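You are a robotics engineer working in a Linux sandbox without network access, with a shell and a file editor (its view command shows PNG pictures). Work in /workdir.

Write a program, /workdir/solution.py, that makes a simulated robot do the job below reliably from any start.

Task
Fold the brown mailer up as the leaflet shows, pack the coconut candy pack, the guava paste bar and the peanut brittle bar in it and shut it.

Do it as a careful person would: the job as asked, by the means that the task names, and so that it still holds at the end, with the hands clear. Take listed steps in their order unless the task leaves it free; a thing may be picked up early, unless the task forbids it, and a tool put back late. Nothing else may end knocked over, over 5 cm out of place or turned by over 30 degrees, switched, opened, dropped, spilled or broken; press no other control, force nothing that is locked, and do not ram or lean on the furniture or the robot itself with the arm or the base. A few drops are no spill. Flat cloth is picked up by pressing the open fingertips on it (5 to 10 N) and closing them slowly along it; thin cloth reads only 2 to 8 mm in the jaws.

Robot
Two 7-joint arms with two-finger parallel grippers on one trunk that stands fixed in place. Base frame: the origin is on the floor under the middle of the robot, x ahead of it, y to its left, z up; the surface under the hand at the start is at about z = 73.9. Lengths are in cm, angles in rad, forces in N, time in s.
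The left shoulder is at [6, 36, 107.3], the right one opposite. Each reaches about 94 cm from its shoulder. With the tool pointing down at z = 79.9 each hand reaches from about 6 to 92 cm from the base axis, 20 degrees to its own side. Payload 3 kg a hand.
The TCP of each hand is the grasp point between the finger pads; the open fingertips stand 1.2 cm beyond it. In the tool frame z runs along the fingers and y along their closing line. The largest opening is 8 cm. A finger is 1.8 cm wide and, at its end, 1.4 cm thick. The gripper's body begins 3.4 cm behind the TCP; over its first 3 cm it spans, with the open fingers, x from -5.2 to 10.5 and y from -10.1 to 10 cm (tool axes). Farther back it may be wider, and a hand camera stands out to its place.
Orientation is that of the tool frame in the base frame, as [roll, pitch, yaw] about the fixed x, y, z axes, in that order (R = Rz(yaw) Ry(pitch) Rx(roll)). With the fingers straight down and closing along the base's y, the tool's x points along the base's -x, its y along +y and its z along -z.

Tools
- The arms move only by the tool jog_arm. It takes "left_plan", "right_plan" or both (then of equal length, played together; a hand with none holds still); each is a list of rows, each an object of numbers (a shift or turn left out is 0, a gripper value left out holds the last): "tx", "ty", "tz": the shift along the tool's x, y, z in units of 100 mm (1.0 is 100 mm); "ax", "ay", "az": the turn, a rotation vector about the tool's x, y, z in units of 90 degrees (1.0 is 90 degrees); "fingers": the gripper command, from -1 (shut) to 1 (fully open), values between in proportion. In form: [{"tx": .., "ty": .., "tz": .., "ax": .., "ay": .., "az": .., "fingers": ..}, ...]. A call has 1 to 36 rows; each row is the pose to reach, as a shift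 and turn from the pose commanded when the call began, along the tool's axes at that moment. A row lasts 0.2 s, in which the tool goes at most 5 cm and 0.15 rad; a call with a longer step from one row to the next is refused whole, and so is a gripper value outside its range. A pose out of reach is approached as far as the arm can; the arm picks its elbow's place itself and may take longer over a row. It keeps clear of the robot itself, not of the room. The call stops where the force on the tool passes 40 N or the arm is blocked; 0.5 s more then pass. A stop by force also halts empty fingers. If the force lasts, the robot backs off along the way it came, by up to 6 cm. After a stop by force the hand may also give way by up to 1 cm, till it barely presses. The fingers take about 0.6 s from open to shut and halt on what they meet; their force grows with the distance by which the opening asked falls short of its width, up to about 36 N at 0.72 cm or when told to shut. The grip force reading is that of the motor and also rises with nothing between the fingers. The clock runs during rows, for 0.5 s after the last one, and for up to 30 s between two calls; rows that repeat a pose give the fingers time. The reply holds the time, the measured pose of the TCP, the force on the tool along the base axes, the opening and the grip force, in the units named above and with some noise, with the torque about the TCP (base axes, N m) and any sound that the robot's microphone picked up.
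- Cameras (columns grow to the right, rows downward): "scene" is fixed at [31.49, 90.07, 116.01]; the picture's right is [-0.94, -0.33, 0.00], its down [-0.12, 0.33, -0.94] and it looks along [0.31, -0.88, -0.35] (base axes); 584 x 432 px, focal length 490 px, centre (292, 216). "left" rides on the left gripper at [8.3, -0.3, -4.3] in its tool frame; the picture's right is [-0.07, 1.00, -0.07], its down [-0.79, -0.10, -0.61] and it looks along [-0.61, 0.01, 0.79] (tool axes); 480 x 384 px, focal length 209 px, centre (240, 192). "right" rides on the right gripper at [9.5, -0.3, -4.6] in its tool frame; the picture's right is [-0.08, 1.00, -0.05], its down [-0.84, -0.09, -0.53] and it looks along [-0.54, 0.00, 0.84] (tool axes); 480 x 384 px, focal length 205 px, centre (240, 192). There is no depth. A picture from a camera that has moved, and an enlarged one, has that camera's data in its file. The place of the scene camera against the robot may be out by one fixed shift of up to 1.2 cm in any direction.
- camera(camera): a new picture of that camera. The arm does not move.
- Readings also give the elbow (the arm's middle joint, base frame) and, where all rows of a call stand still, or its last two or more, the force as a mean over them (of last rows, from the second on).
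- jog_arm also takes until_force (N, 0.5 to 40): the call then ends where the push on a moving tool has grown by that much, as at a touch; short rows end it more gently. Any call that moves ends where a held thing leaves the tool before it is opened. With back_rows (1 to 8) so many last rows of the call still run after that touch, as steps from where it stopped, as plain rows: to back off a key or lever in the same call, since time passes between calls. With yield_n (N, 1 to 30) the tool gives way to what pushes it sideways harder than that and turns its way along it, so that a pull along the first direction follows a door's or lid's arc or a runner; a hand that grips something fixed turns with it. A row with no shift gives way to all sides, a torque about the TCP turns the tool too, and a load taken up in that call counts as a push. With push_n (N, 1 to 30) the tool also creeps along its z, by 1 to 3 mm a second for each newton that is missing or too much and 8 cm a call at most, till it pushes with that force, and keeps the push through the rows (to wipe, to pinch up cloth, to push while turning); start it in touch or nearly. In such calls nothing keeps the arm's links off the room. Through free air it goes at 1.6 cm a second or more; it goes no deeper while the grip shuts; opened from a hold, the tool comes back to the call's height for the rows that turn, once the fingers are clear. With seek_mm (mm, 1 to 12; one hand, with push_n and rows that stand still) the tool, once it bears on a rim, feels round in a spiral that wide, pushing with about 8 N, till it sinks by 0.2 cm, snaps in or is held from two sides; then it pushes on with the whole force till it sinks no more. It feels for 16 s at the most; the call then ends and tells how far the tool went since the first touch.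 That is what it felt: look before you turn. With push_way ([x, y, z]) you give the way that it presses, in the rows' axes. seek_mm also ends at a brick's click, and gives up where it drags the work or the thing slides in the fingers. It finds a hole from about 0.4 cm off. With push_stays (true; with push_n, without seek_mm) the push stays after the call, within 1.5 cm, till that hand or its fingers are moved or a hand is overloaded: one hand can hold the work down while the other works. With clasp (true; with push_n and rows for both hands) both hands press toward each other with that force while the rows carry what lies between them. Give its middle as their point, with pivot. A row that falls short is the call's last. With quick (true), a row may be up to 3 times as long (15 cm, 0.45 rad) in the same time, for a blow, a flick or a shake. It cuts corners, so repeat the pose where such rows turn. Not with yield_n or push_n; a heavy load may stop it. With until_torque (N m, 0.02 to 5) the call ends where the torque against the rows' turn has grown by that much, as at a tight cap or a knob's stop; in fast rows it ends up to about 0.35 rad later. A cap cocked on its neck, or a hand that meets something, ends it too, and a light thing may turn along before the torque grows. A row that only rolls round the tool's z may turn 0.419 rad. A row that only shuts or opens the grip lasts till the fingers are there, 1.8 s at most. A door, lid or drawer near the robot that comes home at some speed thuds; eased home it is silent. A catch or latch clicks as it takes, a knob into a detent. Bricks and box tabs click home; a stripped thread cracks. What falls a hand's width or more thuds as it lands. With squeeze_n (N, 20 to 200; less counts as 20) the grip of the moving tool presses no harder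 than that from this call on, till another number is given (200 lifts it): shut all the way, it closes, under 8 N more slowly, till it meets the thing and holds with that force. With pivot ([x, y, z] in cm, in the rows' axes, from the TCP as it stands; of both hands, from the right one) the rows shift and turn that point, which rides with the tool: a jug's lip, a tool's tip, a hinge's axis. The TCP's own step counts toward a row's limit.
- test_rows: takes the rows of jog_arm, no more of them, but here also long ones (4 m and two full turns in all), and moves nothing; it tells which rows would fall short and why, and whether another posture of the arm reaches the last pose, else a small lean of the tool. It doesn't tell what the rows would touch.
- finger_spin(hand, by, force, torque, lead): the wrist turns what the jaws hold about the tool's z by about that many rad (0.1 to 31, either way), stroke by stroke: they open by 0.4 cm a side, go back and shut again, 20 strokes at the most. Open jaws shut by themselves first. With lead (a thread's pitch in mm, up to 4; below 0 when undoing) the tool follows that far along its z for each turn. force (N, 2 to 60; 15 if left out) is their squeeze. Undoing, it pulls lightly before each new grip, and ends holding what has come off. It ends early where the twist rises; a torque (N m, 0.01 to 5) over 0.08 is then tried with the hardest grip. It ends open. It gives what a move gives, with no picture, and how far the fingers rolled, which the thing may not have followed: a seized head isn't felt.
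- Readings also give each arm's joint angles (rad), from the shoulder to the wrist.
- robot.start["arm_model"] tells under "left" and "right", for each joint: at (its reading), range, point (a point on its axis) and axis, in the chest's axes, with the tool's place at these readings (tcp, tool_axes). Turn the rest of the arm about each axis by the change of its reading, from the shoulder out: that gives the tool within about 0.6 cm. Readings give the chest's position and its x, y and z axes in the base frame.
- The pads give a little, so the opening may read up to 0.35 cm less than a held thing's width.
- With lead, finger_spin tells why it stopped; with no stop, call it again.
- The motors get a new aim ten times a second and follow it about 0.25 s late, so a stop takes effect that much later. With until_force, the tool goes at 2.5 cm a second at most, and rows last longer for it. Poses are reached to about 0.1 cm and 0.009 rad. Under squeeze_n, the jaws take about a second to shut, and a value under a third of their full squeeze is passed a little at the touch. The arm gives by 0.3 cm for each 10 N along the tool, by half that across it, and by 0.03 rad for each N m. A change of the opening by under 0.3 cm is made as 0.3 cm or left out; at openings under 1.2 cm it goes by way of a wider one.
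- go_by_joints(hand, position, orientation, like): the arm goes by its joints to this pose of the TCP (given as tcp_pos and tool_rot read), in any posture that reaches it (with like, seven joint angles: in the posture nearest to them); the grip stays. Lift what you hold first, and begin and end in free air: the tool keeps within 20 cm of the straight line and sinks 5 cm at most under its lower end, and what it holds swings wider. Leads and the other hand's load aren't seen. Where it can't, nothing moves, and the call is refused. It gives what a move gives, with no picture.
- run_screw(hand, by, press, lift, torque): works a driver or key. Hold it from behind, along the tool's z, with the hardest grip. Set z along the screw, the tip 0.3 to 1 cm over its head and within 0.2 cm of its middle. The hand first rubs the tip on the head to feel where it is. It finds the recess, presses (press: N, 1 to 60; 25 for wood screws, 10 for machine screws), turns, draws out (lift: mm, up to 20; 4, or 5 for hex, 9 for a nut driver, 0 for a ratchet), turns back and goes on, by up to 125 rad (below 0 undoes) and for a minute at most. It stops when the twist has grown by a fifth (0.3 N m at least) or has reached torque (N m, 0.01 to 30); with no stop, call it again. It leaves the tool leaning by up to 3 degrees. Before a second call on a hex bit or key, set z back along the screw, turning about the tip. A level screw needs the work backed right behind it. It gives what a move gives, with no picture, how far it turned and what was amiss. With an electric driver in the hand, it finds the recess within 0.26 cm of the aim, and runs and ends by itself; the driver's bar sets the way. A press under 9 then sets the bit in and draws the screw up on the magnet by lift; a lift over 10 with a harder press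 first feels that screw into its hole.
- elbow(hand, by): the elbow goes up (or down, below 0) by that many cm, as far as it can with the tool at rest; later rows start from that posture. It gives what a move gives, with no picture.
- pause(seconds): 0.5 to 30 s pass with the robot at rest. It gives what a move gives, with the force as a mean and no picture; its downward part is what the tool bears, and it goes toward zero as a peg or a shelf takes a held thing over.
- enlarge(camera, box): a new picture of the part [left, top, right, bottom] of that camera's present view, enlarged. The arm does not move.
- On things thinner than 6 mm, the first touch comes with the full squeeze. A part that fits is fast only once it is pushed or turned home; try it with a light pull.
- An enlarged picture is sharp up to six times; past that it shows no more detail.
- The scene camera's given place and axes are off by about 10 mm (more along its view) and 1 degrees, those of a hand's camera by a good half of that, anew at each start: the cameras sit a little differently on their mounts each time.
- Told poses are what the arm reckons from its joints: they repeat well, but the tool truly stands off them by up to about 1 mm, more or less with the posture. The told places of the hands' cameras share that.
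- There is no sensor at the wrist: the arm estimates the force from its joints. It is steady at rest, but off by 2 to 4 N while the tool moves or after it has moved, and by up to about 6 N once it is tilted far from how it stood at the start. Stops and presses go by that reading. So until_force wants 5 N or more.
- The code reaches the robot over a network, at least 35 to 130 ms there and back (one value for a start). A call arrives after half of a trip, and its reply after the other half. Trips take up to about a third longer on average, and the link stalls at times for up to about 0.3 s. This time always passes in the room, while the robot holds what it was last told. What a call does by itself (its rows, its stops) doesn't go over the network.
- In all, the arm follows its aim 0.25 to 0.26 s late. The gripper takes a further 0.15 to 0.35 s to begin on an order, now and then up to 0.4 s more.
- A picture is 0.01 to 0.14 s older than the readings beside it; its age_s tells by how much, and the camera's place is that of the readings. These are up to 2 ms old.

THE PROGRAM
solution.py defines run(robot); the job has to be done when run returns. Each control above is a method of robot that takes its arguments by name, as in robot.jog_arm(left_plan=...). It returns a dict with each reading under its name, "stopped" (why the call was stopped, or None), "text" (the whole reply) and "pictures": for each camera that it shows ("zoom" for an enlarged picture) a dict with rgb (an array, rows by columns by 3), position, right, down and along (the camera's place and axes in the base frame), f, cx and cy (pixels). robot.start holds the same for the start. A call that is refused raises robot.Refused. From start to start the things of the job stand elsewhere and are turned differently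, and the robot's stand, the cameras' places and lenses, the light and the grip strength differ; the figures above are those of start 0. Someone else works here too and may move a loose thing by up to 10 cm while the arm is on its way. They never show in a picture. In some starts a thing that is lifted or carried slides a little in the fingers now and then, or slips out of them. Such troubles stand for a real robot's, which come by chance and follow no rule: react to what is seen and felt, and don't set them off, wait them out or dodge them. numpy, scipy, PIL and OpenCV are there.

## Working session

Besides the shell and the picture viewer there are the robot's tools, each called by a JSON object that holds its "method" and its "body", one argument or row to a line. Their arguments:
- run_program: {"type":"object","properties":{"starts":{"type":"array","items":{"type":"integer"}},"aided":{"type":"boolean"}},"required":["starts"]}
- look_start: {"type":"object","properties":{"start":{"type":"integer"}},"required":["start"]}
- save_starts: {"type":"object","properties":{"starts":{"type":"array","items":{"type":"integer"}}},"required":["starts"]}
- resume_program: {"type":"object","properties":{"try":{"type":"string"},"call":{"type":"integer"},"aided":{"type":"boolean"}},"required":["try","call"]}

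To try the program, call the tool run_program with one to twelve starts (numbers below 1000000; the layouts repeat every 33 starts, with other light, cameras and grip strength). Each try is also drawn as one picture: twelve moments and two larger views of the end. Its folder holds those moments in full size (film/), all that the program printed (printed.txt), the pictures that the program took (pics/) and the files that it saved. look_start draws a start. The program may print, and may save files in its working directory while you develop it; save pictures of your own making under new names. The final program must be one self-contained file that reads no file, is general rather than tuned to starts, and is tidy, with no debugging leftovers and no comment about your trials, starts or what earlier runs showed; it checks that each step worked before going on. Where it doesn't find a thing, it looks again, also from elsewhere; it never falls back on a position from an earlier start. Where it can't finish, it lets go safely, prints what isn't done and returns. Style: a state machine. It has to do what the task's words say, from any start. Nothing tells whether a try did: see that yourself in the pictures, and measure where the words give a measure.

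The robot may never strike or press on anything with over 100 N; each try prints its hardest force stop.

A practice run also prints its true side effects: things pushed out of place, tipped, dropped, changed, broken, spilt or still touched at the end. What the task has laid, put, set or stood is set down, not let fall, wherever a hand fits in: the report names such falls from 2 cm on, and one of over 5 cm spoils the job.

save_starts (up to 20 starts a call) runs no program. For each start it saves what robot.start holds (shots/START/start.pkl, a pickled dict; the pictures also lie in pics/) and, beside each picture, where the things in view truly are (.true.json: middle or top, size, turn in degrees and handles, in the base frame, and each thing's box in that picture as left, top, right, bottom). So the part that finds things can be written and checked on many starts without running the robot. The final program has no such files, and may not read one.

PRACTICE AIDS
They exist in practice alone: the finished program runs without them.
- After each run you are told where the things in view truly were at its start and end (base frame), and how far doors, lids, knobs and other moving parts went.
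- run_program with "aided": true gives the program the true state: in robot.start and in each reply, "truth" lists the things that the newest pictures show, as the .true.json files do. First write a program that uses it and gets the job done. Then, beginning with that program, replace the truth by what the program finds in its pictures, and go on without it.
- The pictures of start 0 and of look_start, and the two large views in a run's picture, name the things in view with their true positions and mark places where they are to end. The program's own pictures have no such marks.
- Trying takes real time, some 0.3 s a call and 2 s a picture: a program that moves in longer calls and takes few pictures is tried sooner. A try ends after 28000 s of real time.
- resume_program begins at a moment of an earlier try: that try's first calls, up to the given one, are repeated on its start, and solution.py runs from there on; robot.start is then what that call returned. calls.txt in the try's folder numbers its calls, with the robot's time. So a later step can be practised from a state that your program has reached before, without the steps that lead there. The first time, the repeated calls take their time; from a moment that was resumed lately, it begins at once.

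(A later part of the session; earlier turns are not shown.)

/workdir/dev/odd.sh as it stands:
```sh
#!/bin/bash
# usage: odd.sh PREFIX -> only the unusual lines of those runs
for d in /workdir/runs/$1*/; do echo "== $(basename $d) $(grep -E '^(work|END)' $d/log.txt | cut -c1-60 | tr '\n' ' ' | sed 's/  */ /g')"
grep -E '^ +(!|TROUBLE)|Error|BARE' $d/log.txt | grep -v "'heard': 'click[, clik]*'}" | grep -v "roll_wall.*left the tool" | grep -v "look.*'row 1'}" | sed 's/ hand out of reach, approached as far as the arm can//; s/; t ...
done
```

```bash
cd /workdir && wc -l src/*.py && cat src/f_job.py
```

```text
   86 src/a_geom.py
   94 src/b_model.py
  344 src/c_vision.py
  208 src/d_arms.py
  170 src/e_plan.py
  957 src/f_job.py
 1859 total
# ---------------------------------------------------------------- the job

LID_LENGTH = 10.97
POSE_DOUBT = {"x": 0.5, "y": 0.5, "yaw": 2}
STATIONS = ((22, 60, 108, facing(180, nod=15)), (18, 48, 106, facing(90)), (31, 42, 119, facing(0, nod=-22)))
OUTER_STATIONS = ((38, 52, 116, facing(0, nod=-10)), (50, 40, 118, facing(0, nod=-22)))
PARTS = ("back wall", "left ears", "right ears", "left wall", "right wall", *SWEETS,
         "left wing", "right wing", "lid")
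SWING = (0, 1, 2, 4, 7, 13, 22, 34, 46, 58, 70, 80, 90, 100, 110, 120, 130, 135)
TRIES, MOST_STEPS = 4, 100


def lid_frame(lid):
    """On the lid's crease of the formed tray, with z along the lid."""
    return pose([0, BACK_CREASE, 7.65], rot(X, lid))


def tuck_frame(lid, tuck):
    return lid_frame(lid) @ pose([0, 0, LID_LENGTH], rot(X, tuck))


class Job:
    """Each state is a method that does one step, checks it and returns the next state.

    A state whose check fails raises Trouble. The hands then get clear and the step is tried again.
    """

    def __init__(self, robot):
        self.robot, self.arms = robot, Arms(robot)
        self.tones, self.mounts, self.survey_views = {}, {}, []
        self.mailer, self.sweets, self.table = None, {}, None
        self.edge = self.work = self.tray_place = self.path = None
        self.first = self.holder = self.hold = self.presser = None
        self.pending = self.last_look = self.last_grip = None
        self.done, self.failures, self.parked = set(), Counter(), Counter()

    def run(self):
        state, steps = self.survey, itertools.count()
        while state:
            if next(steps) == MOST_STEPS:
                state = self.give_up
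            try:
                state = state()
            except (Trouble, self.robot.Refused) as trouble:
                print(f"{state.__name__}: {trouble}")
                state = self.after_failure(state)
        undone = [part for part in PARTS if part not in self.done]
        print(f"Not done: {', '.join(undone)}." if undone else "The mailer is packed and shut.")

    def after_failure(self, state):
        if state in (self.give_up, self.get_clear):
            return None
        self.failures[state.__name__] += 1
        if self.failures[state.__name__] >= TRIES:
            return self.give_up
        if state in (self.survey, self.feel_table, self.plan_slide):
            self.pending = self.survey
        elif state in (self.park_sweet, self.slide_blank, self.lift_front):
            self.pending = self.plan_slide
        elif state not in (self.recover, self.catch_front, self.take_front, self.resume):
            self.pending = state
        return self.recover

    def finish(self, part):
        self.done.add(part)
        self.failures.clear()

    def formed(self):
        """Whether a side wall holds the front and back walls upright."""
        return bool(self.done & {"left wall", "right wall"})

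    def lies_at(self, place):
        return len(places_between(self.mailer, place)) <= 2

    # -- poses

    def at(self, hand, point, axes, spot=(0, 0, 0), on=np.eye(4)):
        """A tool pose in the mailer's frame, or in a frame 'on' it."""
        return frame_of(self.mailer) @ mirrored(hand, on @ tool_at(point, axes, spot))

    def ready(self, hand):
        """Beside and above the mailer, with the camera on it."""
        return self.at(hand, [18, -3, 21], facing(60))

    def aside(self, hand):
        return self.at(hand, [28, -3, 24], facing(60))

    def on_front(self, hand, angle, length=4.6):
        """Round the front wall, 'length' from its crease, when it stands at that angle."""
        c, s = cos_sin(angle)
        return self.at(hand, [GRIP_X, FRONT_CREASE - length * c, CARD / 2 + length * s], facing(90, nod=90 - angle))

    def under_front(self, hand, angle, nod, opening, depth=2.4, gap=0.0):
        """With the outer finger's pad against the front wall's free edge."""
        c, s = cos_sin(angle)
        return self.at(hand, [GRIP_X, FRONT_CREASE - WALL * c - gap, WALL * s], facing(90, nod=nod),
                       (0, opening / 2, -depth))

    def on_rim(self, hand, above=0):
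        """Where a hand holds the upright front wall, leaning out of the other's way."""
        return self.at(hand, [6.7, FRONT_CREASE, 5.1], facing(90, 21), (0, 0, above))

    def on_wall(self, hand, x, z, opening, lean=0, nod=0):
        """Astride a side wall, with the outer fingertip at x and z."""
        return self.at(hand, [x, -1, z], facing(0, lean, nod), (0, -opening / 2, 0))

    def swung(self, tool, angle):
        """Where a tool pose gets to when the base tips up round the back crease."""
        frame = frame_of(self.mailer)
        return frame @ hinge(BACK_CREASE * Y + CARD / 2 * Z, X, -angle) @ np.linalg.inv(frame) @ tool

    def carried(self, angle):
        """Where the holding hand is when it has swung the base up round the back crease."""
        c, s = cos_sin(angle)
        return pose(frame_of(self.mailer)[:3, :3] @ [0, 11.35 * (1 - c), 11.4 * s]) @ self.hold

    def side_of(self, sweet):
        return "left" if sweet["y"] > self.mailer["y"] else "right"

    # -- looking

    def view(self, hand):
        self.arms.take_bearings(hand)
        view = View(self.arms.picture(hand), hand, self.tones[hand]).corrected(self.mounts[hand])
        view.ignore_floor(self.table)
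        return view

    def rise(self):
        """Both empty hands straight up, over everything on the table or as far as they reach."""
        with contextlib.suppress(Trouble):
            self.arms.move({hand: [raised(tool, max(0, 106 - tool[2, 3]))] for hand, tool in self.arms.aim.items()},
                           step=4.5)
        for hand in HANDS:
            self.arms.unwind(hand)

    def go_overhead(self, station, hands=HANDS):
        """A station is a viewpoint: how far aside, ahead and high the fingertips are, and the tool's axes."""
        tool, turn = tool_at(station[:3], station[3]), pose([0, 0, 0], rot(Z, -90))
        self.arms.move({hand: self.arms.route(hand, turn @ mirrored(hand, tool)) for hand in hands}, 8, step=4.5)

    def track(self, views, *folds):
        """Brings the mailer's place and the angles of the named creases up to date."""
        doubt = {**POSE_DOUBT, **{fold: 5 for fold in folds}}
        mailer = dict(self.mailer)
        for _ in range(3):
            for fold in folds:
                mailer = folded(mailer, fold, fold_angle(views[0], mailer, fold))
            fit = fit_outline(mailer_shape, mailer, doubt, views)
            if fit.matched > 25 and fit.share > 0.4:
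                self.mailer = fit.state
                return
            mailer = search_mailer(views, {**self.mailer, **{key: mailer[key] for key in POSE_DOUBT}})
        raise Trouble("the mailer is not to be seen where it was")

    def look(self, hand, *folds):
        """Looks at the mailer from the hand's ready pose, unless nothing has moved since it last did."""
        reading, view = self.last_look or (None, None)
        if reading is not self.arms.reading or view.hand != hand:
            self.arms.go(hand, self.ready(hand), 8)
            if self.arms.unwind(hand, slack=1.6):
                self.arms.go(hand, self.arms.route(hand, self.aside(hand)) + [self.ready(hand)])
            self.arms.raise_elbow(hand)
            view = self.view(hand)
            self.last_look = self.arms.reading, view
        self.track([view], *folds)
        return view

    def expect(self, fold, low, high):
        if not low <= self.mailer[fold] <= high:
            raise Trouble(f"the {fold} stands at {self.mailer[fold]:.0f} degrees")

    # -- holding

    def pinch(self, hand, what, relieved=None):
        """Shuts the jaws gently on a single sheet of card. A 'relieved' hand then stops pressing the mailer down."""
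        self.arms.set_jaws(hand, *np.linspace(self.arms.opening(hand), 1.3, 7)[1:])
        self.arms.set_jaws(hand, 0)
        if relieved:
            self.arms.lift(relieved, 3, step=1)
        if not self.arms.pinches(hand):
            raise Trouble(f"the {hand} hand has missed the {what}")
        self.arms.held[hand] = what

    def let_go(self, hand, opening):
        self.arms.held.pop(hand, None)
        if self.holder == hand:
            self.holder = None
        self.arms.set_jaws(hand, opening, squeeze_n=200)

    def withdraw(self, hand):
        """Empties the hand and draws it back along its fingers, then up, as far as it gets."""
        if self.arms.held.get(hand) in SWEETS and self.arms.carries(hand):
            height = self.table.z + 16 - self.arms.aim[hand][2, 3]
            self.arms.lift(hand, height, step=1)
            beside = off_shoulder(hand, raised(self.last_grip, 2.5))
            self.arms.approach(hand, self.arms.route(hand, raised(beside, 12)) + [beside, self.last_grip])
        self.let_go(hand, np.clip(self.arms.opening(hand) + 1.5, 3, 8))
        tool, clear = self.arms.aim[hand], self.mailer["z"] + 22
        back = off_shoulder(hand, tool @ pose(-6 * Z))
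        if tool[2, 3] < clear + 1:
            with contextlib.suppress(Trouble):
                self.arms.go(hand, [tool @ pose(-2 * Z), back, raised(back, max(0, clear - back[2, 3]))],
                             step=[0.8, 0.8, 1.5])

    def press_flat(self, hand, point, axes, opening):
        """Holds a flat panel down on the table."""
        self.arms.approach(hand, [self.at(hand, [*point, z], axes, CAMERA_SIDE) for z in (4, 0.6)], opening)
        self.arms.touch_down(hand)
        self.arms.lift(hand, -0.7, step=0.25)

    def stand_front_up(self, hand):
        self.arms.go(hand, [self.on_front(hand, angle, 5) for angle in (67, 78, 90)], turn=0.06)
        self.mailer["front"] = 90
        self.holder, self.hold = hand, self.arms.aim[hand]

    def set_down(self):
        self.arms.touch_down(self.holder)
        self.hold = self.arms.aim[self.holder]

    def lower_base(self, lowest=0):
        """The holding hand swings the base back down from wherever it has got to."""
        way = [self.carried(angle) for angle in SWING[::-1] if angle >= lowest]
        nearest = np.argmin([distance(tool, self.arms.aim[self.holder])[0] for tool in way])
        self.arms.go(self.holder, way[nearest:])

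    def draw_to(self, place, *beside):
        """Draws the mailer over the table by its front wall; a hand 'beside' it goes along."""
        back = np.linalg.inv(frame_of(self.mailer))
        places = places_between(self.mailer, place)[1:]
        self.arms.move({hand: [frame_of(each) @ back @ self.arms.aim[hand] for each in places]
                        for hand in (self.holder, *beside)}, step=1)
        self.mailer, self.hold = places[-1], self.arms.aim[self.holder]

    def pinch_rim(self, hand):
        self.arms.approach(hand, [self.at(hand, [16, -7, 15], facing(75)), self.on_rim(hand, 4), self.on_rim(hand)],
                           3 if self.formed() else 4.2)
        self.pinch(hand, "front wall")
        self.holder, self.hold = hand, self.arms.aim[hand]

    def free(self, hand):
        """Frees this hand by giving the front wall to the other."""
        if self.holder == hand:
            if self.formed():
                self.stand_back()
            self.look(OTHER[hand])
            self.pinch_rim(OTHER[hand])
            if not self.formed():
                self.let_go(hand, 3)
                self.arms.go(hand, [self.on_rim(hand, 5), self.at(hand, [18, -7, 15], facing(75))], step=[1.5, 3])
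        if not self.arms.pinches(self.holder):
            raise Trouble("the front wall is no longer held")

    def stand_back(self):
        """Leaves the mailer standing by itself."""
        if self.holder:
            self.first = self.holder
            self.let_go(self.first, 3)
            self.arms.go(self.first, [self.on_rim(self.first, 5), self.aside(self.first)], step=[1.5, 3])

    def on_wall_top(self, x, z, lean=55):
        return self.at(self.presser, [x, -3, z], facing(90, lean), CAMERA_SIDE)

    def steady(self):
        """The nearer hand bears on a side wall, lest a push on the lid slide the mailer off. Gives the free hand."""
        if not self.presser:
            self.stand_back()
            self.presser = "left" if self.mailer["y"] > 0 else "right"
            self.look(self.presser, "lid")
            way = [self.on_wall_top(*place) for place in ((18, 14, 35), (13, 10), (9.55, 8.4))]
            self.arms.approach(self.presser, way, 1.5)
            self.arms.touch_down(self.presser)
            self.arms.lift(self.presser, -0.35, step=0.15)
        return OTHER[self.presser]

    def hand_for(self, part):
        """The hand on a side where that part is still to do, made free to work."""
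        hand = self.holder if f"{OTHER[self.holder]} {part}" in self.done else OTHER[self.holder]
        self.free(hand)
        return hand

    def locate(self, hand, name):
        """Looks for a sweet from where the hand is, then from farther off. Tells how far it has moved."""
        expected = self.sweets[name]
        seen = find_sweets([self.view(hand)], self.mailer, [name], expected)
        for station in (STATIONS[-1], *OUTER_STATIONS, STATIONS[1]):
            if seen:
                break
            self.arms.lift(hand, max(0, 106 - self.arms.aim[hand][2, 3]))
            self.go_overhead(station, [hand])
            seen = find_sweets([self.view(hand)], self.mailer, [name])
        if not seen:
            raise Trouble(f"the {name} is not to be seen")
        self.sweets.update(seen)
        return np.hypot(seen[name]["x"] - expected["x"], seen[name]["y"] - expected["y"])

    def others(self, name):
        return [state for other, state in self.sweets.items() if other != name]

    def pick(self, hand, name, shift=0.0, lean=0):
        """Takes a sweet by its long sides and lifts it clear of the others."""
        def above(z):
            return self.table.sweet_grip(hand, self.sweets[name], shift) @ tool_at([0, 0, z], facing(90))

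        doubted = np.eye(4)
        for _ in range(TRIES):
            self.arms.go(hand, self.arms.route(hand, off_shoulder(hand, above(24))), 8, step=4.5)
            if self.locate(hand, name) > 4 or self.formed() and self.make_room(hand, above(0)):
                continue
            self.arms.go(hand, off_shoulder(hand, above(11)))
            if self.locate(hand, name) > 1.2:
                continue
            frame, width = self.table.sweet_grip(hand, self.sweets[name], shift), self.sweets[name]["width"]
            play = np.minimum(finger_play(frame, width, self.others(name)), (8 - width) / 2)
            axes = facing(90, lean if reach_of(hand, frame[:3, 3]) > 26 else 0)
            grip = frame @ tool_at([0, (play[1] - play[0]) / 2, 0.5], axes)
            beside = off_shoulder(hand, raised(grip, 2.5))
< truncated lines 325-679 >
...in range(135, 59, -15)] + [beside(60, 12)])

    def fold_back_ear(self, hand, seconds):
        """Pushes the ear in from the side and squeezes it against the back wall."""
        opening, axes = 4.6, facing(-90, 75, 15)

        def pushing(angle, length, z):
            c, s = cos_sin(angle)
            point = [9.69 + length * c + CARD / 2 * s, BACK_CREASE - length * s + CARD / 2 * c, z]
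            return self.at(hand, point, axes, (0, -opening / 2 - 1.4 * (angle <= 90), 0))

        def astride(x, width):
            return self.at(hand, [x, 6.15, 5.6], axes, (0, width / 2, 0))

        self.arms.go(hand, [self.at(hand, [24, 0, 14], facing(-25)), self.at(hand, [24, 5, 10], facing(-60, 35)),
                            self.at(hand, [20, 14, 7], axes), self.at(hand, [16, 14, 5], axes)], opening)
        self.arms.go(hand, [pushing(*place) for place in ((-60, 5.3, 4), (-42, 4.3, 4), (-20, 4, 4), (0, 3.8, 4),
                                                          (25, 4.4, 4), (45, 4.6, 4.2))], step=1.2)
        self.arms.go(hand, [pushing(*place) for place in ((60, 4.5, 4.6), (75, 4.3, 5.0), (90, 4.1, 5.2),
                                                          (105, 2.6, 5.4), (120, 2.6, 5.4), (135, 2.7, 5.3))]
                     + [astride(6.7, opening)], step=0.6)
        for width in (3.4, 2.2):
            self.arms.go(hand, astride(6.7, width), width, step=0.2)
        self.arms.wait(seconds)
        self.arms.go(hand, astride(6.7, 3.4), 3.4, step=0.2)
        self.arms.go(hand, [astride(9, 3.4), astride(16, 3.4), self.at(hand, [22, 2, 8], axes),
                            self.at(hand, [24, -3, 15], facing(-25))], step=[0.8, 1.5, 2, 3])

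    def fold_wall(self):
        """Rolls one side wall over its ears and locks it in the base."""
        hand = self.hand_for("wall")
        wall = f"{hand} wall"
        self.look(hand, "back", wall)
        if f"{wall} creased" in self.done and self.mailer[wall] > 38:
            self.bring_wall_back(hand, self.mailer[wall])
        else:
            self.raise_wall(hand)
        self.roll_wall(hand)
        self.seat_wall(hand)
        self.mailer = {**folded(self.mailer, wall, 90), f"{hand} front ear": 90, f"{hand} back ear": 90}
        self.look(hand, "back", wall)
        self.expect(wall, 80, 100)
        self.mailer = {**folded(self.mailer, wall, 90), "front": 90}
        self.finish(wall)
        return self.tip_lid_back if f"{OTHER[hand]} wall" in self.done else self.fold_wall

    def raise_wall(self, hand):
        """Tips the mailer so that a fingertip gets under the side wall, and leads the wall up and over."""
        def tipped(angle):
            return self.swung(raised(self.hold, 0.2), angle)

        def under(x, z):
            return self.at(hand, [x, -3.6, z], facing(-90, 45), CAMERA_SIDE)

        def over(x, z, lean):
            return self.at(hand, [x, -1, z], facing(0, lean, -4), (0, FINGER_THICKNESS, 0))

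        self.arms.approach(hand, [self.at(hand, [24, -3, 15], facing(-25))] + [under(27, z) for z in (9, 4, 1.8)], 0)
        self.arms.go(self.holder, [tipped(angle) for angle in (5, 12, 19, 26)], step=1)
        self.arms.go(hand, under(23.5, 1.8), step=1)
        self.arms.move({self.holder: [tipped(angle) for angle in (19, 12, 5, 2)] + [self.hold],
                        hand: [under(23.3, 3.2), under(23.1, 3.7), under(22.9, 4.2), under(22.8, 4.5)]},
                       step=[1, 1, 1, 1, 0.15])
        self.arms.go(hand, [under(21, 7.5), under(18.8, 9.8)] + [over(*place) for place in (
            (18, 10, 50), (14, 10.4, 50), (9.8, 10.6, 45), (7.2, 10.2, 25), (5.2, 8.8, 5))], step=1)
        for width in (2, 4, 5.6):
            self.arms.go(hand, self.on_wall(hand, 5.6 + width, 8.6, width), width)

    def bring_wall_back(self, hand, rest):
        """Stands up a side wall that has sprung half open again."""
        def astride(angle, length=6.5, gap=1.3):
            c, s = cos_sin(angle)
            return self.on_wall(hand, 9.82 + length * c + gap * s, length * s - gap * c, 6.6, min(45, 105 - angle), -5)

        self.arms.approach(hand, [self.at(hand, [20, -2, 17], facing(0)), astride(rest, 12), astride(rest)], 6.6)
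        self.arms.go(hand, [astride(angle, gap=0.4) for angle in np.linspace(rest, 90, 6)], step=0.8)

    def roll_wall(self, hand):
        """Squeezes the inner wall against the outer one, then rocks and bears down till its tabs click."""
        self.arms.go(hand, [self.on_wall(hand, x, z, 5.6) for x, z in ((10.8, 6.8), (10.3, 5), (10.3, 3.8))], step=0.6)
        for width in (4, 2.8, 2, 1.4):
            self.arms.go(hand, self.on_wall(hand, 10, 3.8, max(width, 1.9), -3), width)
        self.done.add(f"{hand} wall creased")
        clicks = self.arms.clicks
        self.arms.set_jaws(hand, 0)
        for z in (3.8, 3.3, 3, 2.8):
            if self.arms.clicks < clicks + 2:
                rocking = [self.on_wall(hand, 9.97, z, 1, lean) for lean in (12, -4, 0)]
                with contextlib.suppress(Trouble):
                    self.arms.go(hand, rocking, step=0.2, turn=0.03)
        thickness = self.arms.opening(hand)
        self.arms.set_jaws(hand, 3)
        if not 0.7 < thickness < 1.2:
            raise Trouble(f"the {hand} side wall did not close round its ears")

    def seat_wall(self, hand):
        """Presses the wall's top home with the palm."""
        self.arms.go(hand, [self.at(hand, [9.5, -1, z], facing(0)) for z in (3.8, 2.3)], step=0.15)
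        self.arms.wait(1)
        self.arms.go(hand, [self.at(hand, [9.5, -1, 10], facing(0)), self.at(hand, [13, -4, 15], facing(10))])

    # -- states: packing and shutting

    def tip_lid_back(self):
        """Bends the lid back out of the way by its tuck flap, creasing the flap as well."""
        hand = OTHER[self.holder]
        self.look(hand, "back", "lid")
        start = max(0, self.mailer["lid"] / -88)

        def on_tuck(share, length=5):
            return self.at(hand, [4, 0, length], facing(90), on=tuck_frame(-88 * share, 108 * share))

        self.arms.approach(hand, [self.at(hand, [14, -3, 29], facing(70)), on_tuck(start, 9), on_tuck(start)])
        self.pinch(hand, "tuck flap")
        self.arms.go(hand, [on_tuck(share, 5.1) for share in np.linspace(start, 1, 13)], step=1)
        self.arms.wait(4)
        self.arms.go(hand, [on_tuck(share, 5.1) for share in (0.85, 0.7, 0.56)], step=1.5)
        self.let_go(hand, 5)
        self.arms.go(hand, on_tuck(0.56, 11))
        self.mailer.update(back=90, lid=-50, tuck=60)
        self.look(hand, "lid")
        self.expect("lid", -80, -38)
        return self.pack_sweet

    def pack_sweet(self):
        """Lays the next sweet in the tray."""
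        name = next(name for name in SWEETS if name not in self.done)
        hand = self.side_of(self.sweets[name])
        self.stand_back()
        self.arms.go(OTHER[hand], self.aside(OTHER[hand]), 8)
        if not in_tray(self.look(hand, "lid"), self.mailer, name):
            self.lay_in(hand, name)
            if not in_tray(self.look(hand, "lid"), self.mailer, name):
                raise Trouble(f"the {name} is not in the tray")
        self.finish(name)
        del self.sweets[name]
        self.pending = self.fold_wing
        return self.pack_sweet if self.sweets else self.take_front

    def lay_in(self, hand, name):
        """The palm meets the rim early, so the lower sweets go in aslant, with one end down."""
        shift, lean, depth = {COCONUT: (1.8, 12, 3.4), GUAVA: (1.5, 4, 3.4), PEANUT: (1.5, 0, 4.3)}[name]
        self.pick(hand, name, shift, lean)
        self.track([self.view(OTHER[hand])])

        def over(x, y, z, lean=0):
            return self.at(hand, [x, y, z], facing(90, lean))

        x, y, _ = mirrored(hand, np.linalg.inv(frame_of(self.mailer)) @ self.last_grip)[:3, 3]
        if x < 27 and y > 10:
            self.arms.go(hand, pose((27 - x) * SIDE[hand] * frame_of(self.mailer)[:3, 0]) @ self.arms.aim[hand], step=2)
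        self.arms.go(hand, self.arms.route(hand, over(27, 0, 4.5, lean))
                     + [over(22, -2, 15.5), over(10, -2, 15.5), over(1, -1, 15.5)], step=2)
        self.track([self.view(OTHER[hand])])
        self.arms.go(hand, [over(1, 0, 13), over(1, 0, 8), over(2.3, 0, depth)], step=[1, 1, 0.5])
        self.release(hand, name)
        self.arms.go(hand, [over(2.3, 0, 9), over(6, -2, 17)], step=[1, 3])

    def fold_wing(self):
        """Swings a wing in by a pinch, then squeezes it against the lid."""
        hand = self.hand_for("wing")
        wing = f"{hand} wing"
        self.look(hand, "lid", wing)
        opening, axes, lid, rest = 5, facing(90, 68), lid_frame(self.mailer["lid"]), self.mailer[wing]

        def pinching(angle, length=4.6):
            return self.at(hand, [length, 0, 6.2], facing(90, 55), on=lid @ pose(8.7 * X, rot(Z, -angle)))

        def pushing(angle, length):
            c, s = cos_sin(angle)
            point = [9 + length * c + CARD / 2 * s, -length * s + CARD / 2 * c, 6.4]
            return self.at(hand, point, axes, (0, opening / 2 + 1.4 * (angle <= 90), 0), lid)

        def astride(x, width):
            return self.at(hand, [x, 0.4, 6.4], axes, (0, -width / 2, 0), lid)

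        self.arms.go(hand, self.at(hand, [22, -1, 17], facing(60)), opening)
        if rest < 45:
            self.arms.approach(hand, [pinching(rest, 9), pinching(rest)])
            self.pinch(hand, "wing")
            self.arms.go(hand, [pinching(angle) for angle in np.linspace(rest, 105, 8)])
            self.arms.wait(3)
            self.arms.go(hand, [pinching(angle) for angle in (90, 75, 60)])
            self.let_go(hand, opening)
        self.arms.go(hand, [pinching(60, 8.5), pushing(50, 11), pushing(35, 9), pushing(35, 5.5)])
        self.arms.go(hand, [pushing(*place) for place in ((50, 5.5), (70, 5.4), (90, 5.1), (105, 3.5), (120, 3.4),
                                                          (135, 3.5))] + [astride(5.6, opening)], step=0.7)
        for width in (3.6, 2.4, 1.3):
            self.arms.go(hand, astride(5.6, width), width, step=0.2)
        self.arms.wait(5 + 5 * self.failures["fold_wing"])
        self.arms.go(hand, astride(5.6, 3.4), 3.4, step=0.2)
        self.arms.go(hand, [astride(9, 3.4), astride(16, 3.4), self.at(hand, [22, -3, 17], facing(60))],
                     step=[0.8, 2.5, 3])
        self.mailer[wing] = 97
        self.look(hand, "lid", wing)
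        self.expect(wing, 86, 130)
        self.finish(wing)
        return self.lower_lid if f"{OTHER[hand]} wing" in self.done else self.fold_wing

    def lower_lid(self):
        """Bends the lid forward till it stays over the tray with its wings inside."""
        hand = self.steady()
        self.look(hand, "lid")

        def behind(lid, nod, length):
            length, back = (11.1, 11.1 - length) if lid <= nod else (length, 0)
            return self.at(hand, apply(lid_frame(lid), [4.5, CARD / 2, length]), facing(180, nod=nod),
                           (-FINGER_HALF_WIDTH, 0, -back))

        self.arms.go(hand, [self.at(hand, [20, 8, 23], facing(120)), self.at(hand, [14, 16, 24], facing(170, nod=-15)),
                            self.at(hand, [4.5, 17, 22], facing(180, nod=-20)),
                            pose(2 * frame_of(self.mailer)[:3, 1]) @ behind(-50, -20, 9.8)], 4)
        self.arms.go(hand, [behind(*place) for place in (
            (-35, -20, 9.6), (-20, -20, 9.3), (-5, -20, 8.9), (15, -15, 8.4), (35, -10, 7.9), (60, -5, 7.5))], step=0.7)
        self.arms.wait(4 + 4 * self.failures["lower_lid"])
        self.mailer.update(lid=22, tuck=60)
        self.arms.go(hand, [behind(35, -10, 7.6), behind(10, -20, 7.6),
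                            self.at(hand, [6, 12, 18], facing(180, nod=-20)), self.at(hand, [19, 10, 22], facing(130))])
        self.look(hand, "lid")
        self.expect("lid", 5, 60)
        return self.tuck_in

    def tuck_in(self):
        """Astride the lid's front crease, squeezes the flap under and leads it down behind the front wall."""
        hand, span = self.steady(), 4.3
        self.look(hand, "lid")
        if self.mailer["lid"] > 45:
            self.raise_lid(hand)

        def on_lid(lid):
            return apply(lid_frame(lid), [1, CARD / 2, LID_LENGTH - span])

        def astride(lid, tuck, above=0):
            on_tuck = apply(tuck_frame(lid, tuck), [1, CARD / 2, span])
            across = on_lid(lid) - on_tuck
            axes = facing(90, nod=np.degrees(np.arctan2(across[2], across[1])))
            return self.at(hand, on_tuck + across / 2 + 0.18 * Y, axes, (0, 0, above)), np.linalg.norm(across)

        rest = self.mailer["lid"]
        self.arms.approach(hand, [self.at(hand, [12, 0, 25], facing(80, nod=-20)), astride(rest, 62, 4)[0],
                                  astride(rest, 62)[0]], 7.9)
        for share, tuck in ((0.3, 74), (0.45, 87), (0.6, 100), (0.8, 111), (1, 119)):
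            self.arms.go(hand, *astride(rest + share * (43 - rest), tuck), step=0.3)
        self.arms.go(hand, [astride(*place)[0] for place in ((48, 119), (53, 119), (57, 117), (61, 115))], step=0.3)
        for lid, nod, width in ((63, 22, 5.8), (68, 15, 6.6), (78, 10, 6.6), (86, 8, 6.6), (92.5, 8, 6.6)):
            self.arms.go(hand, self.at(hand, on_lid(lid), facing(90, nod=nod), (0, -width / 2, 0)), width, step=0.3)
            if lid == 63:
                self.arms.go(self.presser, [self.on_wall_top(12, 10), self.on_wall_top(16, 14)], step=[0.6, 3])
        self.arms.wait(6)
        self.arms.lift(hand, 10)
        self.mailer.update(lid=90, tuck=90)
        self.look(hand, "lid", "tuck")
        self.expect("lid", 76, 100)
        return self.press_home

    def press_home(self):
        """Presses the lid down once more if it gapes."""
        hand = OTHER[self.presser] if self.presser else self.first
        if lid_gap(self.look(hand), self.mailer) > 0.55:
            self.arms.approach(hand, [self.at(hand, [1, -4, z], facing(90)) for z in (15, 11, 6.9)], 0)
            self.arms.wait(20)
            self.arms.lift(hand, 10)
            if lid_gap(self.look(hand), self.mailer) > 0.55:
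                raise Trouble("the lid does not lie flush")
        self.finish("lid")
        return self.get_clear

    def raise_lid(self, hand):
        """Lifts a lid that hangs too low for its flap to clear the front wall."""
        def under(lid, x=6.3, gap=2.0):
            return self.at(hand, apply(tuck_frame(lid, 48), [x, -gap, 4]), facing(90, 68))

        low = self.mailer["lid"]
        self.arms.approach(hand, [under(low, 15, 2.8), under(low, gap=2.8)], 0)
        self.arms.go(hand, [under(lid) for lid in np.linspace(low, 3, 6)], step=0.8)
        self.arms.wait(4)
        self.arms.go(hand, [under(20), under(40), under(40, 15)], step=1.5)
        self.mailer.update(lid=22, tuck=55)
        self.look(hand, "lid")
        self.expect("lid", 0, 45)

    def get_clear(self):
        self.rise()


def run(robot):
    Job(robot).run()
```

```bash
cd /workdir && bash dev/odd.sh 125 | head -80
```

```text
== 125_start101 work [ 44 -6 -90] [ 44.19 -0.5 -90. ] right END #422 t866 real1593 
   ! 53 pick {'stopped': 'stopped in row 4 (right hand): the held thing left the tool'}
   ! 122 crease_back {'stopped': 'stopped in row 3 (left hand): the force on the tool passed its limit at 68 N'}
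   ! 309 lay_in {'stopped': 'stopped in row 1 (right hand): the held thing left the tool'}
   TROUBLE 309 pack_sweet>lay_in>go>move stopped in row 1 (right hand): the held thing left the tool 
== 125_start104 work [ 39 -10 -82] [ 38.68 -16.01 -82. ] left END #487 t1044 real2216 
   ! 84 lift_front {'stopped': 'stopped in row 2 (right hand): the force on the tool passed its limit at 40 N'}
   TROUBLE 167 fold_ears>hand_for>free>_pr2 INJECTED LBE=91
   TROUBLE 176 fold_ears>hand_for>free>_pr2 INJECTED 
   TROUBLE 400 fold_wing>expect the right wing stands at 54 degrees 
   TROUBLE 417 fold_wing>expect the right wing stands at 54 degrees 
   TROUBLE 434 fold_wing>expect the right wing stands at 54 degrees 
== 125_start105 work [ 38 -2 -90] [ 35.07 -3.5 -90. ] left END #182 t294 real307 {'let_go': 22, 'withdraw': 21} 
   ! 81 lift_front {'left': "row 8 (row 8: the arm would meet the robot's body; short by 0.4 cm and 0.0 rad)"}
   ! 82 lift_front {'left': "row 1 (row 1: the arm would meet the robot's body; short by 0.4 cm and 0.0 rad)"}
   ! 83 lift_front {'left': "row 1 (row 1: the arm would meet the robot's body; short by 0.4 cm and 0.0 rad)"}
   ! 84 lift_front {'left': "row 1 (row 1: the arm would meet the robot's body; short by 0.4 cm and 0.0 rad)"}
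   TROUBLE 84 lift_front>go>move>move left: row 1 (row 1: the arm would meet the robot's body; short by 0.4 cm and 0.0 rad) 
   ! 111 lift_front {'left': "row 8 (row 8: the arm would meet the robot's body; short by 0.5 cm and 0.0 rad)"}
   ! 112 lift_front {'left': "row 1 (row 1: the arm would meet the robot's body; short by 0.4 cm and 0.0 rad)"}
   ! 113 lift_front {'left': "row 1 (row 1: the arm would meet the robot's body; short by 0.4 cm and 0.0 rad)"}
   ! 114 lift_front {'left': "row 1 (row 1: the arm would meet the robot's body; short by 0.4 cm and 0.0 rad)"}
   TROUBLE 114 lift_front>go>move>move left: row 1 (row 1: the arm would meet the robot's body; short by 0.4 cm and 0.0 rad) 
   ! 143 lift_front {'left': "row 8 (row 8: the arm would meet the robot's body; short by 0.7 cm and 0.0 rad)"}
   ! 144 lift_front {'left': "row 1 (row 1: the arm would meet the robot's body; short by 0.6 cm and 0.0 rad)"}
   ! 145 lift_front {'left': "row 1 (row 1: the arm would meet the robot's body; short by 0.6 cm and 0.0 rad)"}
   ! 146 lift_front {'left': "row 1 (row 1: the arm would meet the robot's body; short by 0.6 cm and 0.0 rad)"}
   TROUBLE 146 lift_front>go>move>move left: row 1 (row 1: the arm would meet the robot's body; short by 0.6 cm and 0.0 rad) 
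   ! 175 lift_front {'left': "row 8 (row 8: the arm would meet the robot's body; short by 0.4 cm and 0.0 rad)"}
   ! 176 lift_front {'left': "row 1 (row 1: the arm would meet the robot's body; short by 0.5 cm and 0.0 rad)"}
   ! 177 lift_front {'left': "row 1 (row 1: the arm would meet the robot's body; short by 0.5 cm and 0.0 rad)"}
   ! 178 lift_front {'left': "row 1 (row 1: the arm would meet the robot's body; short by 0.5 cm and 0.0 rad)"}
   TROUBLE 178 lift_front>go>move>move left: row 1 (row 1: the arm would meet the robot's body; short by 0.5 cm and 0.0 rad) 
== 125_start107 work [ 44 -2 -90] [ 39.89 -7.5 -90. ] left END #459 t924 real1638 
   ! 37 pick {'stopped': 'stopped in row 4 (left hand): the held thing left the tool'}
   TROUBLE 37 park_sweet>pick>go>move stopped in row 4 (left hand): the held thing left the tool 
   ! 54 park_sweet {'stopped': 'stopped in row 7 (left hand): the held thing left the tool'}
   TROUBLE 54 park_sweet>go>move stopped in row 7 (left hand): the held thing left the tool 
   ! 86 pick {'stopped': 'stopped in row 4 (right hand): the held thing left the tool'}
   ! 319 pick {'stopped': 'stopped in row 1 (right hand): the held thing left the tool'}
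== 125_start110 work [ 39 -2 -90] [ 35.32 -4.77 -86. ] left END #182 t295 real303 {'let_go': 21, 'withdraw': 22} 
   ! 81 lift_front {'left': "row 8 (row 8: the arm would meet the robot's body; short by 0.6 cm and 0.0 rad)"}
   ! 82 lift_front {'left': "row 1 (row 1: the arm would meet the robot's body; short by 0.4 cm and 0.0 rad)"}
   ! 83 lift_front {'left': "row 1 (row 1: the arm would meet the robot's body; short by 0.7 cm and 0.0 rad)"}
   ! 84 lift_front {'left': "row 1 (row 1: the arm would meet the robot's body; short by 0.6 cm and 0.0 rad)"}
   TROUBLE 84 lift_front>go>move>move left: row 1 (row 1: the arm would meet the robot's body; short by 0.6 cm and 0.0 rad) 
   ! 113 lift_front {'left': "row 8 (row 8: the arm would meet the robot's body; short by 0.7 cm and 0.0 rad)"}
   ! 114 lift_front {'left': "row 1 (row 1: the arm would meet the robot's body; short by 0.4 cm and 0.0 rad)"}
   ! 115 lift_front {'left': "row 1 (row 1: the arm would meet the robot's body; short by 0.4 cm and 0.0 rad)"}
   ! 116 lift_front {'left': "row 1 (row 1: the arm would meet the robot's body; short by 0.4 cm and 0.0 rad)"}
   TROUBLE 116 lift_front>go>move>move left: row 1 (row 1: the arm would meet the robot's body; short by 0.4 cm and 0.0 rad) 
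   ! 145 lift_front {'left': "row 8 (row 8: the arm would meet the robot's body; short by 0.7 cm and 0.0 rad)"}
   ! 146 lift_front {'left': "row 1 (row 1: the arm would meet the robot's body; short by 0.4 cm and 0.0 rad)"}
   ! 147 lift_front {'left': "row 1 (row 1: the arm would meet the robot's body; short by 0.4 cm and 0.0 rad)"}
   ! 148 lift_front {'left': "row 1 (row 1: the arm would meet the robot's body; short by 0.4 cm and 0.0 rad)"}
   TROUBLE 148 lift_front>go>move>move left: row 1 (row 1: the arm would meet the robot's body; short by 0.4 cm and 0.0 rad) 
   ! 175 lift_front {'left': "row 8 (row 8: the arm would meet the robot's body; short by 0.6 cm and 0.0 rad)"}
   ! 176 lift_front {'left': "row 1 (row 1: the arm would meet the robot's body; short by 0.8 cm and 0.0 rad)"}
   ! 177 lift_front {'left': "row 1 (row 1: the arm would meet the robot's body; short by 0.6 cm and 0.0 rad)"}
   ! 178 lift_front {'left': "row 1 (row 1: the arm would meet the robot's body; short by 0.6 cm and 0.0 rad)"}
   TROUBLE 178 lift_front>go>move>move left: row 1 (row 1: the arm would meet the robot's body; short by 0.6 cm and 0.0 rad) 
== 125_start113 work [ 41 -2 -90] [ 36.83 -2.77 -86. ] left END #156 t270 real268 {'let_go': 21, 'withdraw': 21} 
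   TROUBLE 58 lift_front the mailer does not lie at the table's edge 
   ! 87 lift_front {'left': "row 7 (row 7: the arm would meet the robot's body; short by 0.6 cm and 0.0 rad)"}
   ! 88 lift_front {'left': "row 1 (row 1: the arm would meet the robot's body; short by 0.7 cm and 0.0 rad)"}
   ! 89 lift_front {'left': "row 1 (row 1: the arm would meet the robot's body; short by 0.7 cm and 0.0 rad)"}
   ! 90 lift_front {'left': "row 1 (row 1: the arm would meet the robot's body; short by 0.7 cm and 0.0 rad)"}
   TROUBLE 90 lift_front>go>move>move left: row 1 (row 1: the arm would meet the robot's body; short by 0.7 cm and 0.0 rad) 
   ! 117 lift_front {'left': "row 7 (row 7: the arm would meet the robot's body; short by 0.6 cm and 0.0 rad)"}
   ! 118 lift_front {'left': "row 1 (row 1: the arm would meet the robot's body; short by 0.7 cm and 0.0 rad)"}
   ! 119 lift_front {'left': "row 1 (row 1: the arm would meet the robot's body; short by 0.7 cm and 0.0 rad)"}
   ! 120 lift_front {'left': "row 1 (row 1: the arm would meet the robot's body; short by 0.7 cm and 0.0 rad)"}
   TROUBLE 120 lift_front>go>move>move left: row 1 (row 1: the arm would meet the robot's body; short by 0.7 cm and 0.0 rad) 
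   ! 149 lift_front {'left': "row 7 (row 7: the arm would meet the robot's body; short by 0.7 cm and 0.0 rad)"}
   ! 150 lift_front {'left': "row 1 (row 1: the arm would meet the robot's body; short by 0.7 cm and 0.0 rad)"}
   ! 151 lift_front {'left': "row 1 (row 1: the arm would meet the robot's body; short by 0.7 cm and 0.0 rad)"}
   ! 152 lift_front {'left': "row 1 (row 1: the arm would meet the robot's body; short by 0.7 cm and 0.0 rad)"}
   TROUBLE 152 lift_front>go>move>move left: row 1 (row 1: the arm would meet the robot's body; short by 0.7 cm and 0.0 rad) 
== 125_start114 work [ 41 -2 -82] [ 43.01 -8.77 -86. ] left END #482 t1038 real2017 
   ! 72 pick {'stopped': 'stopped in row 4 (right hand): the held thing left the tool'}
```

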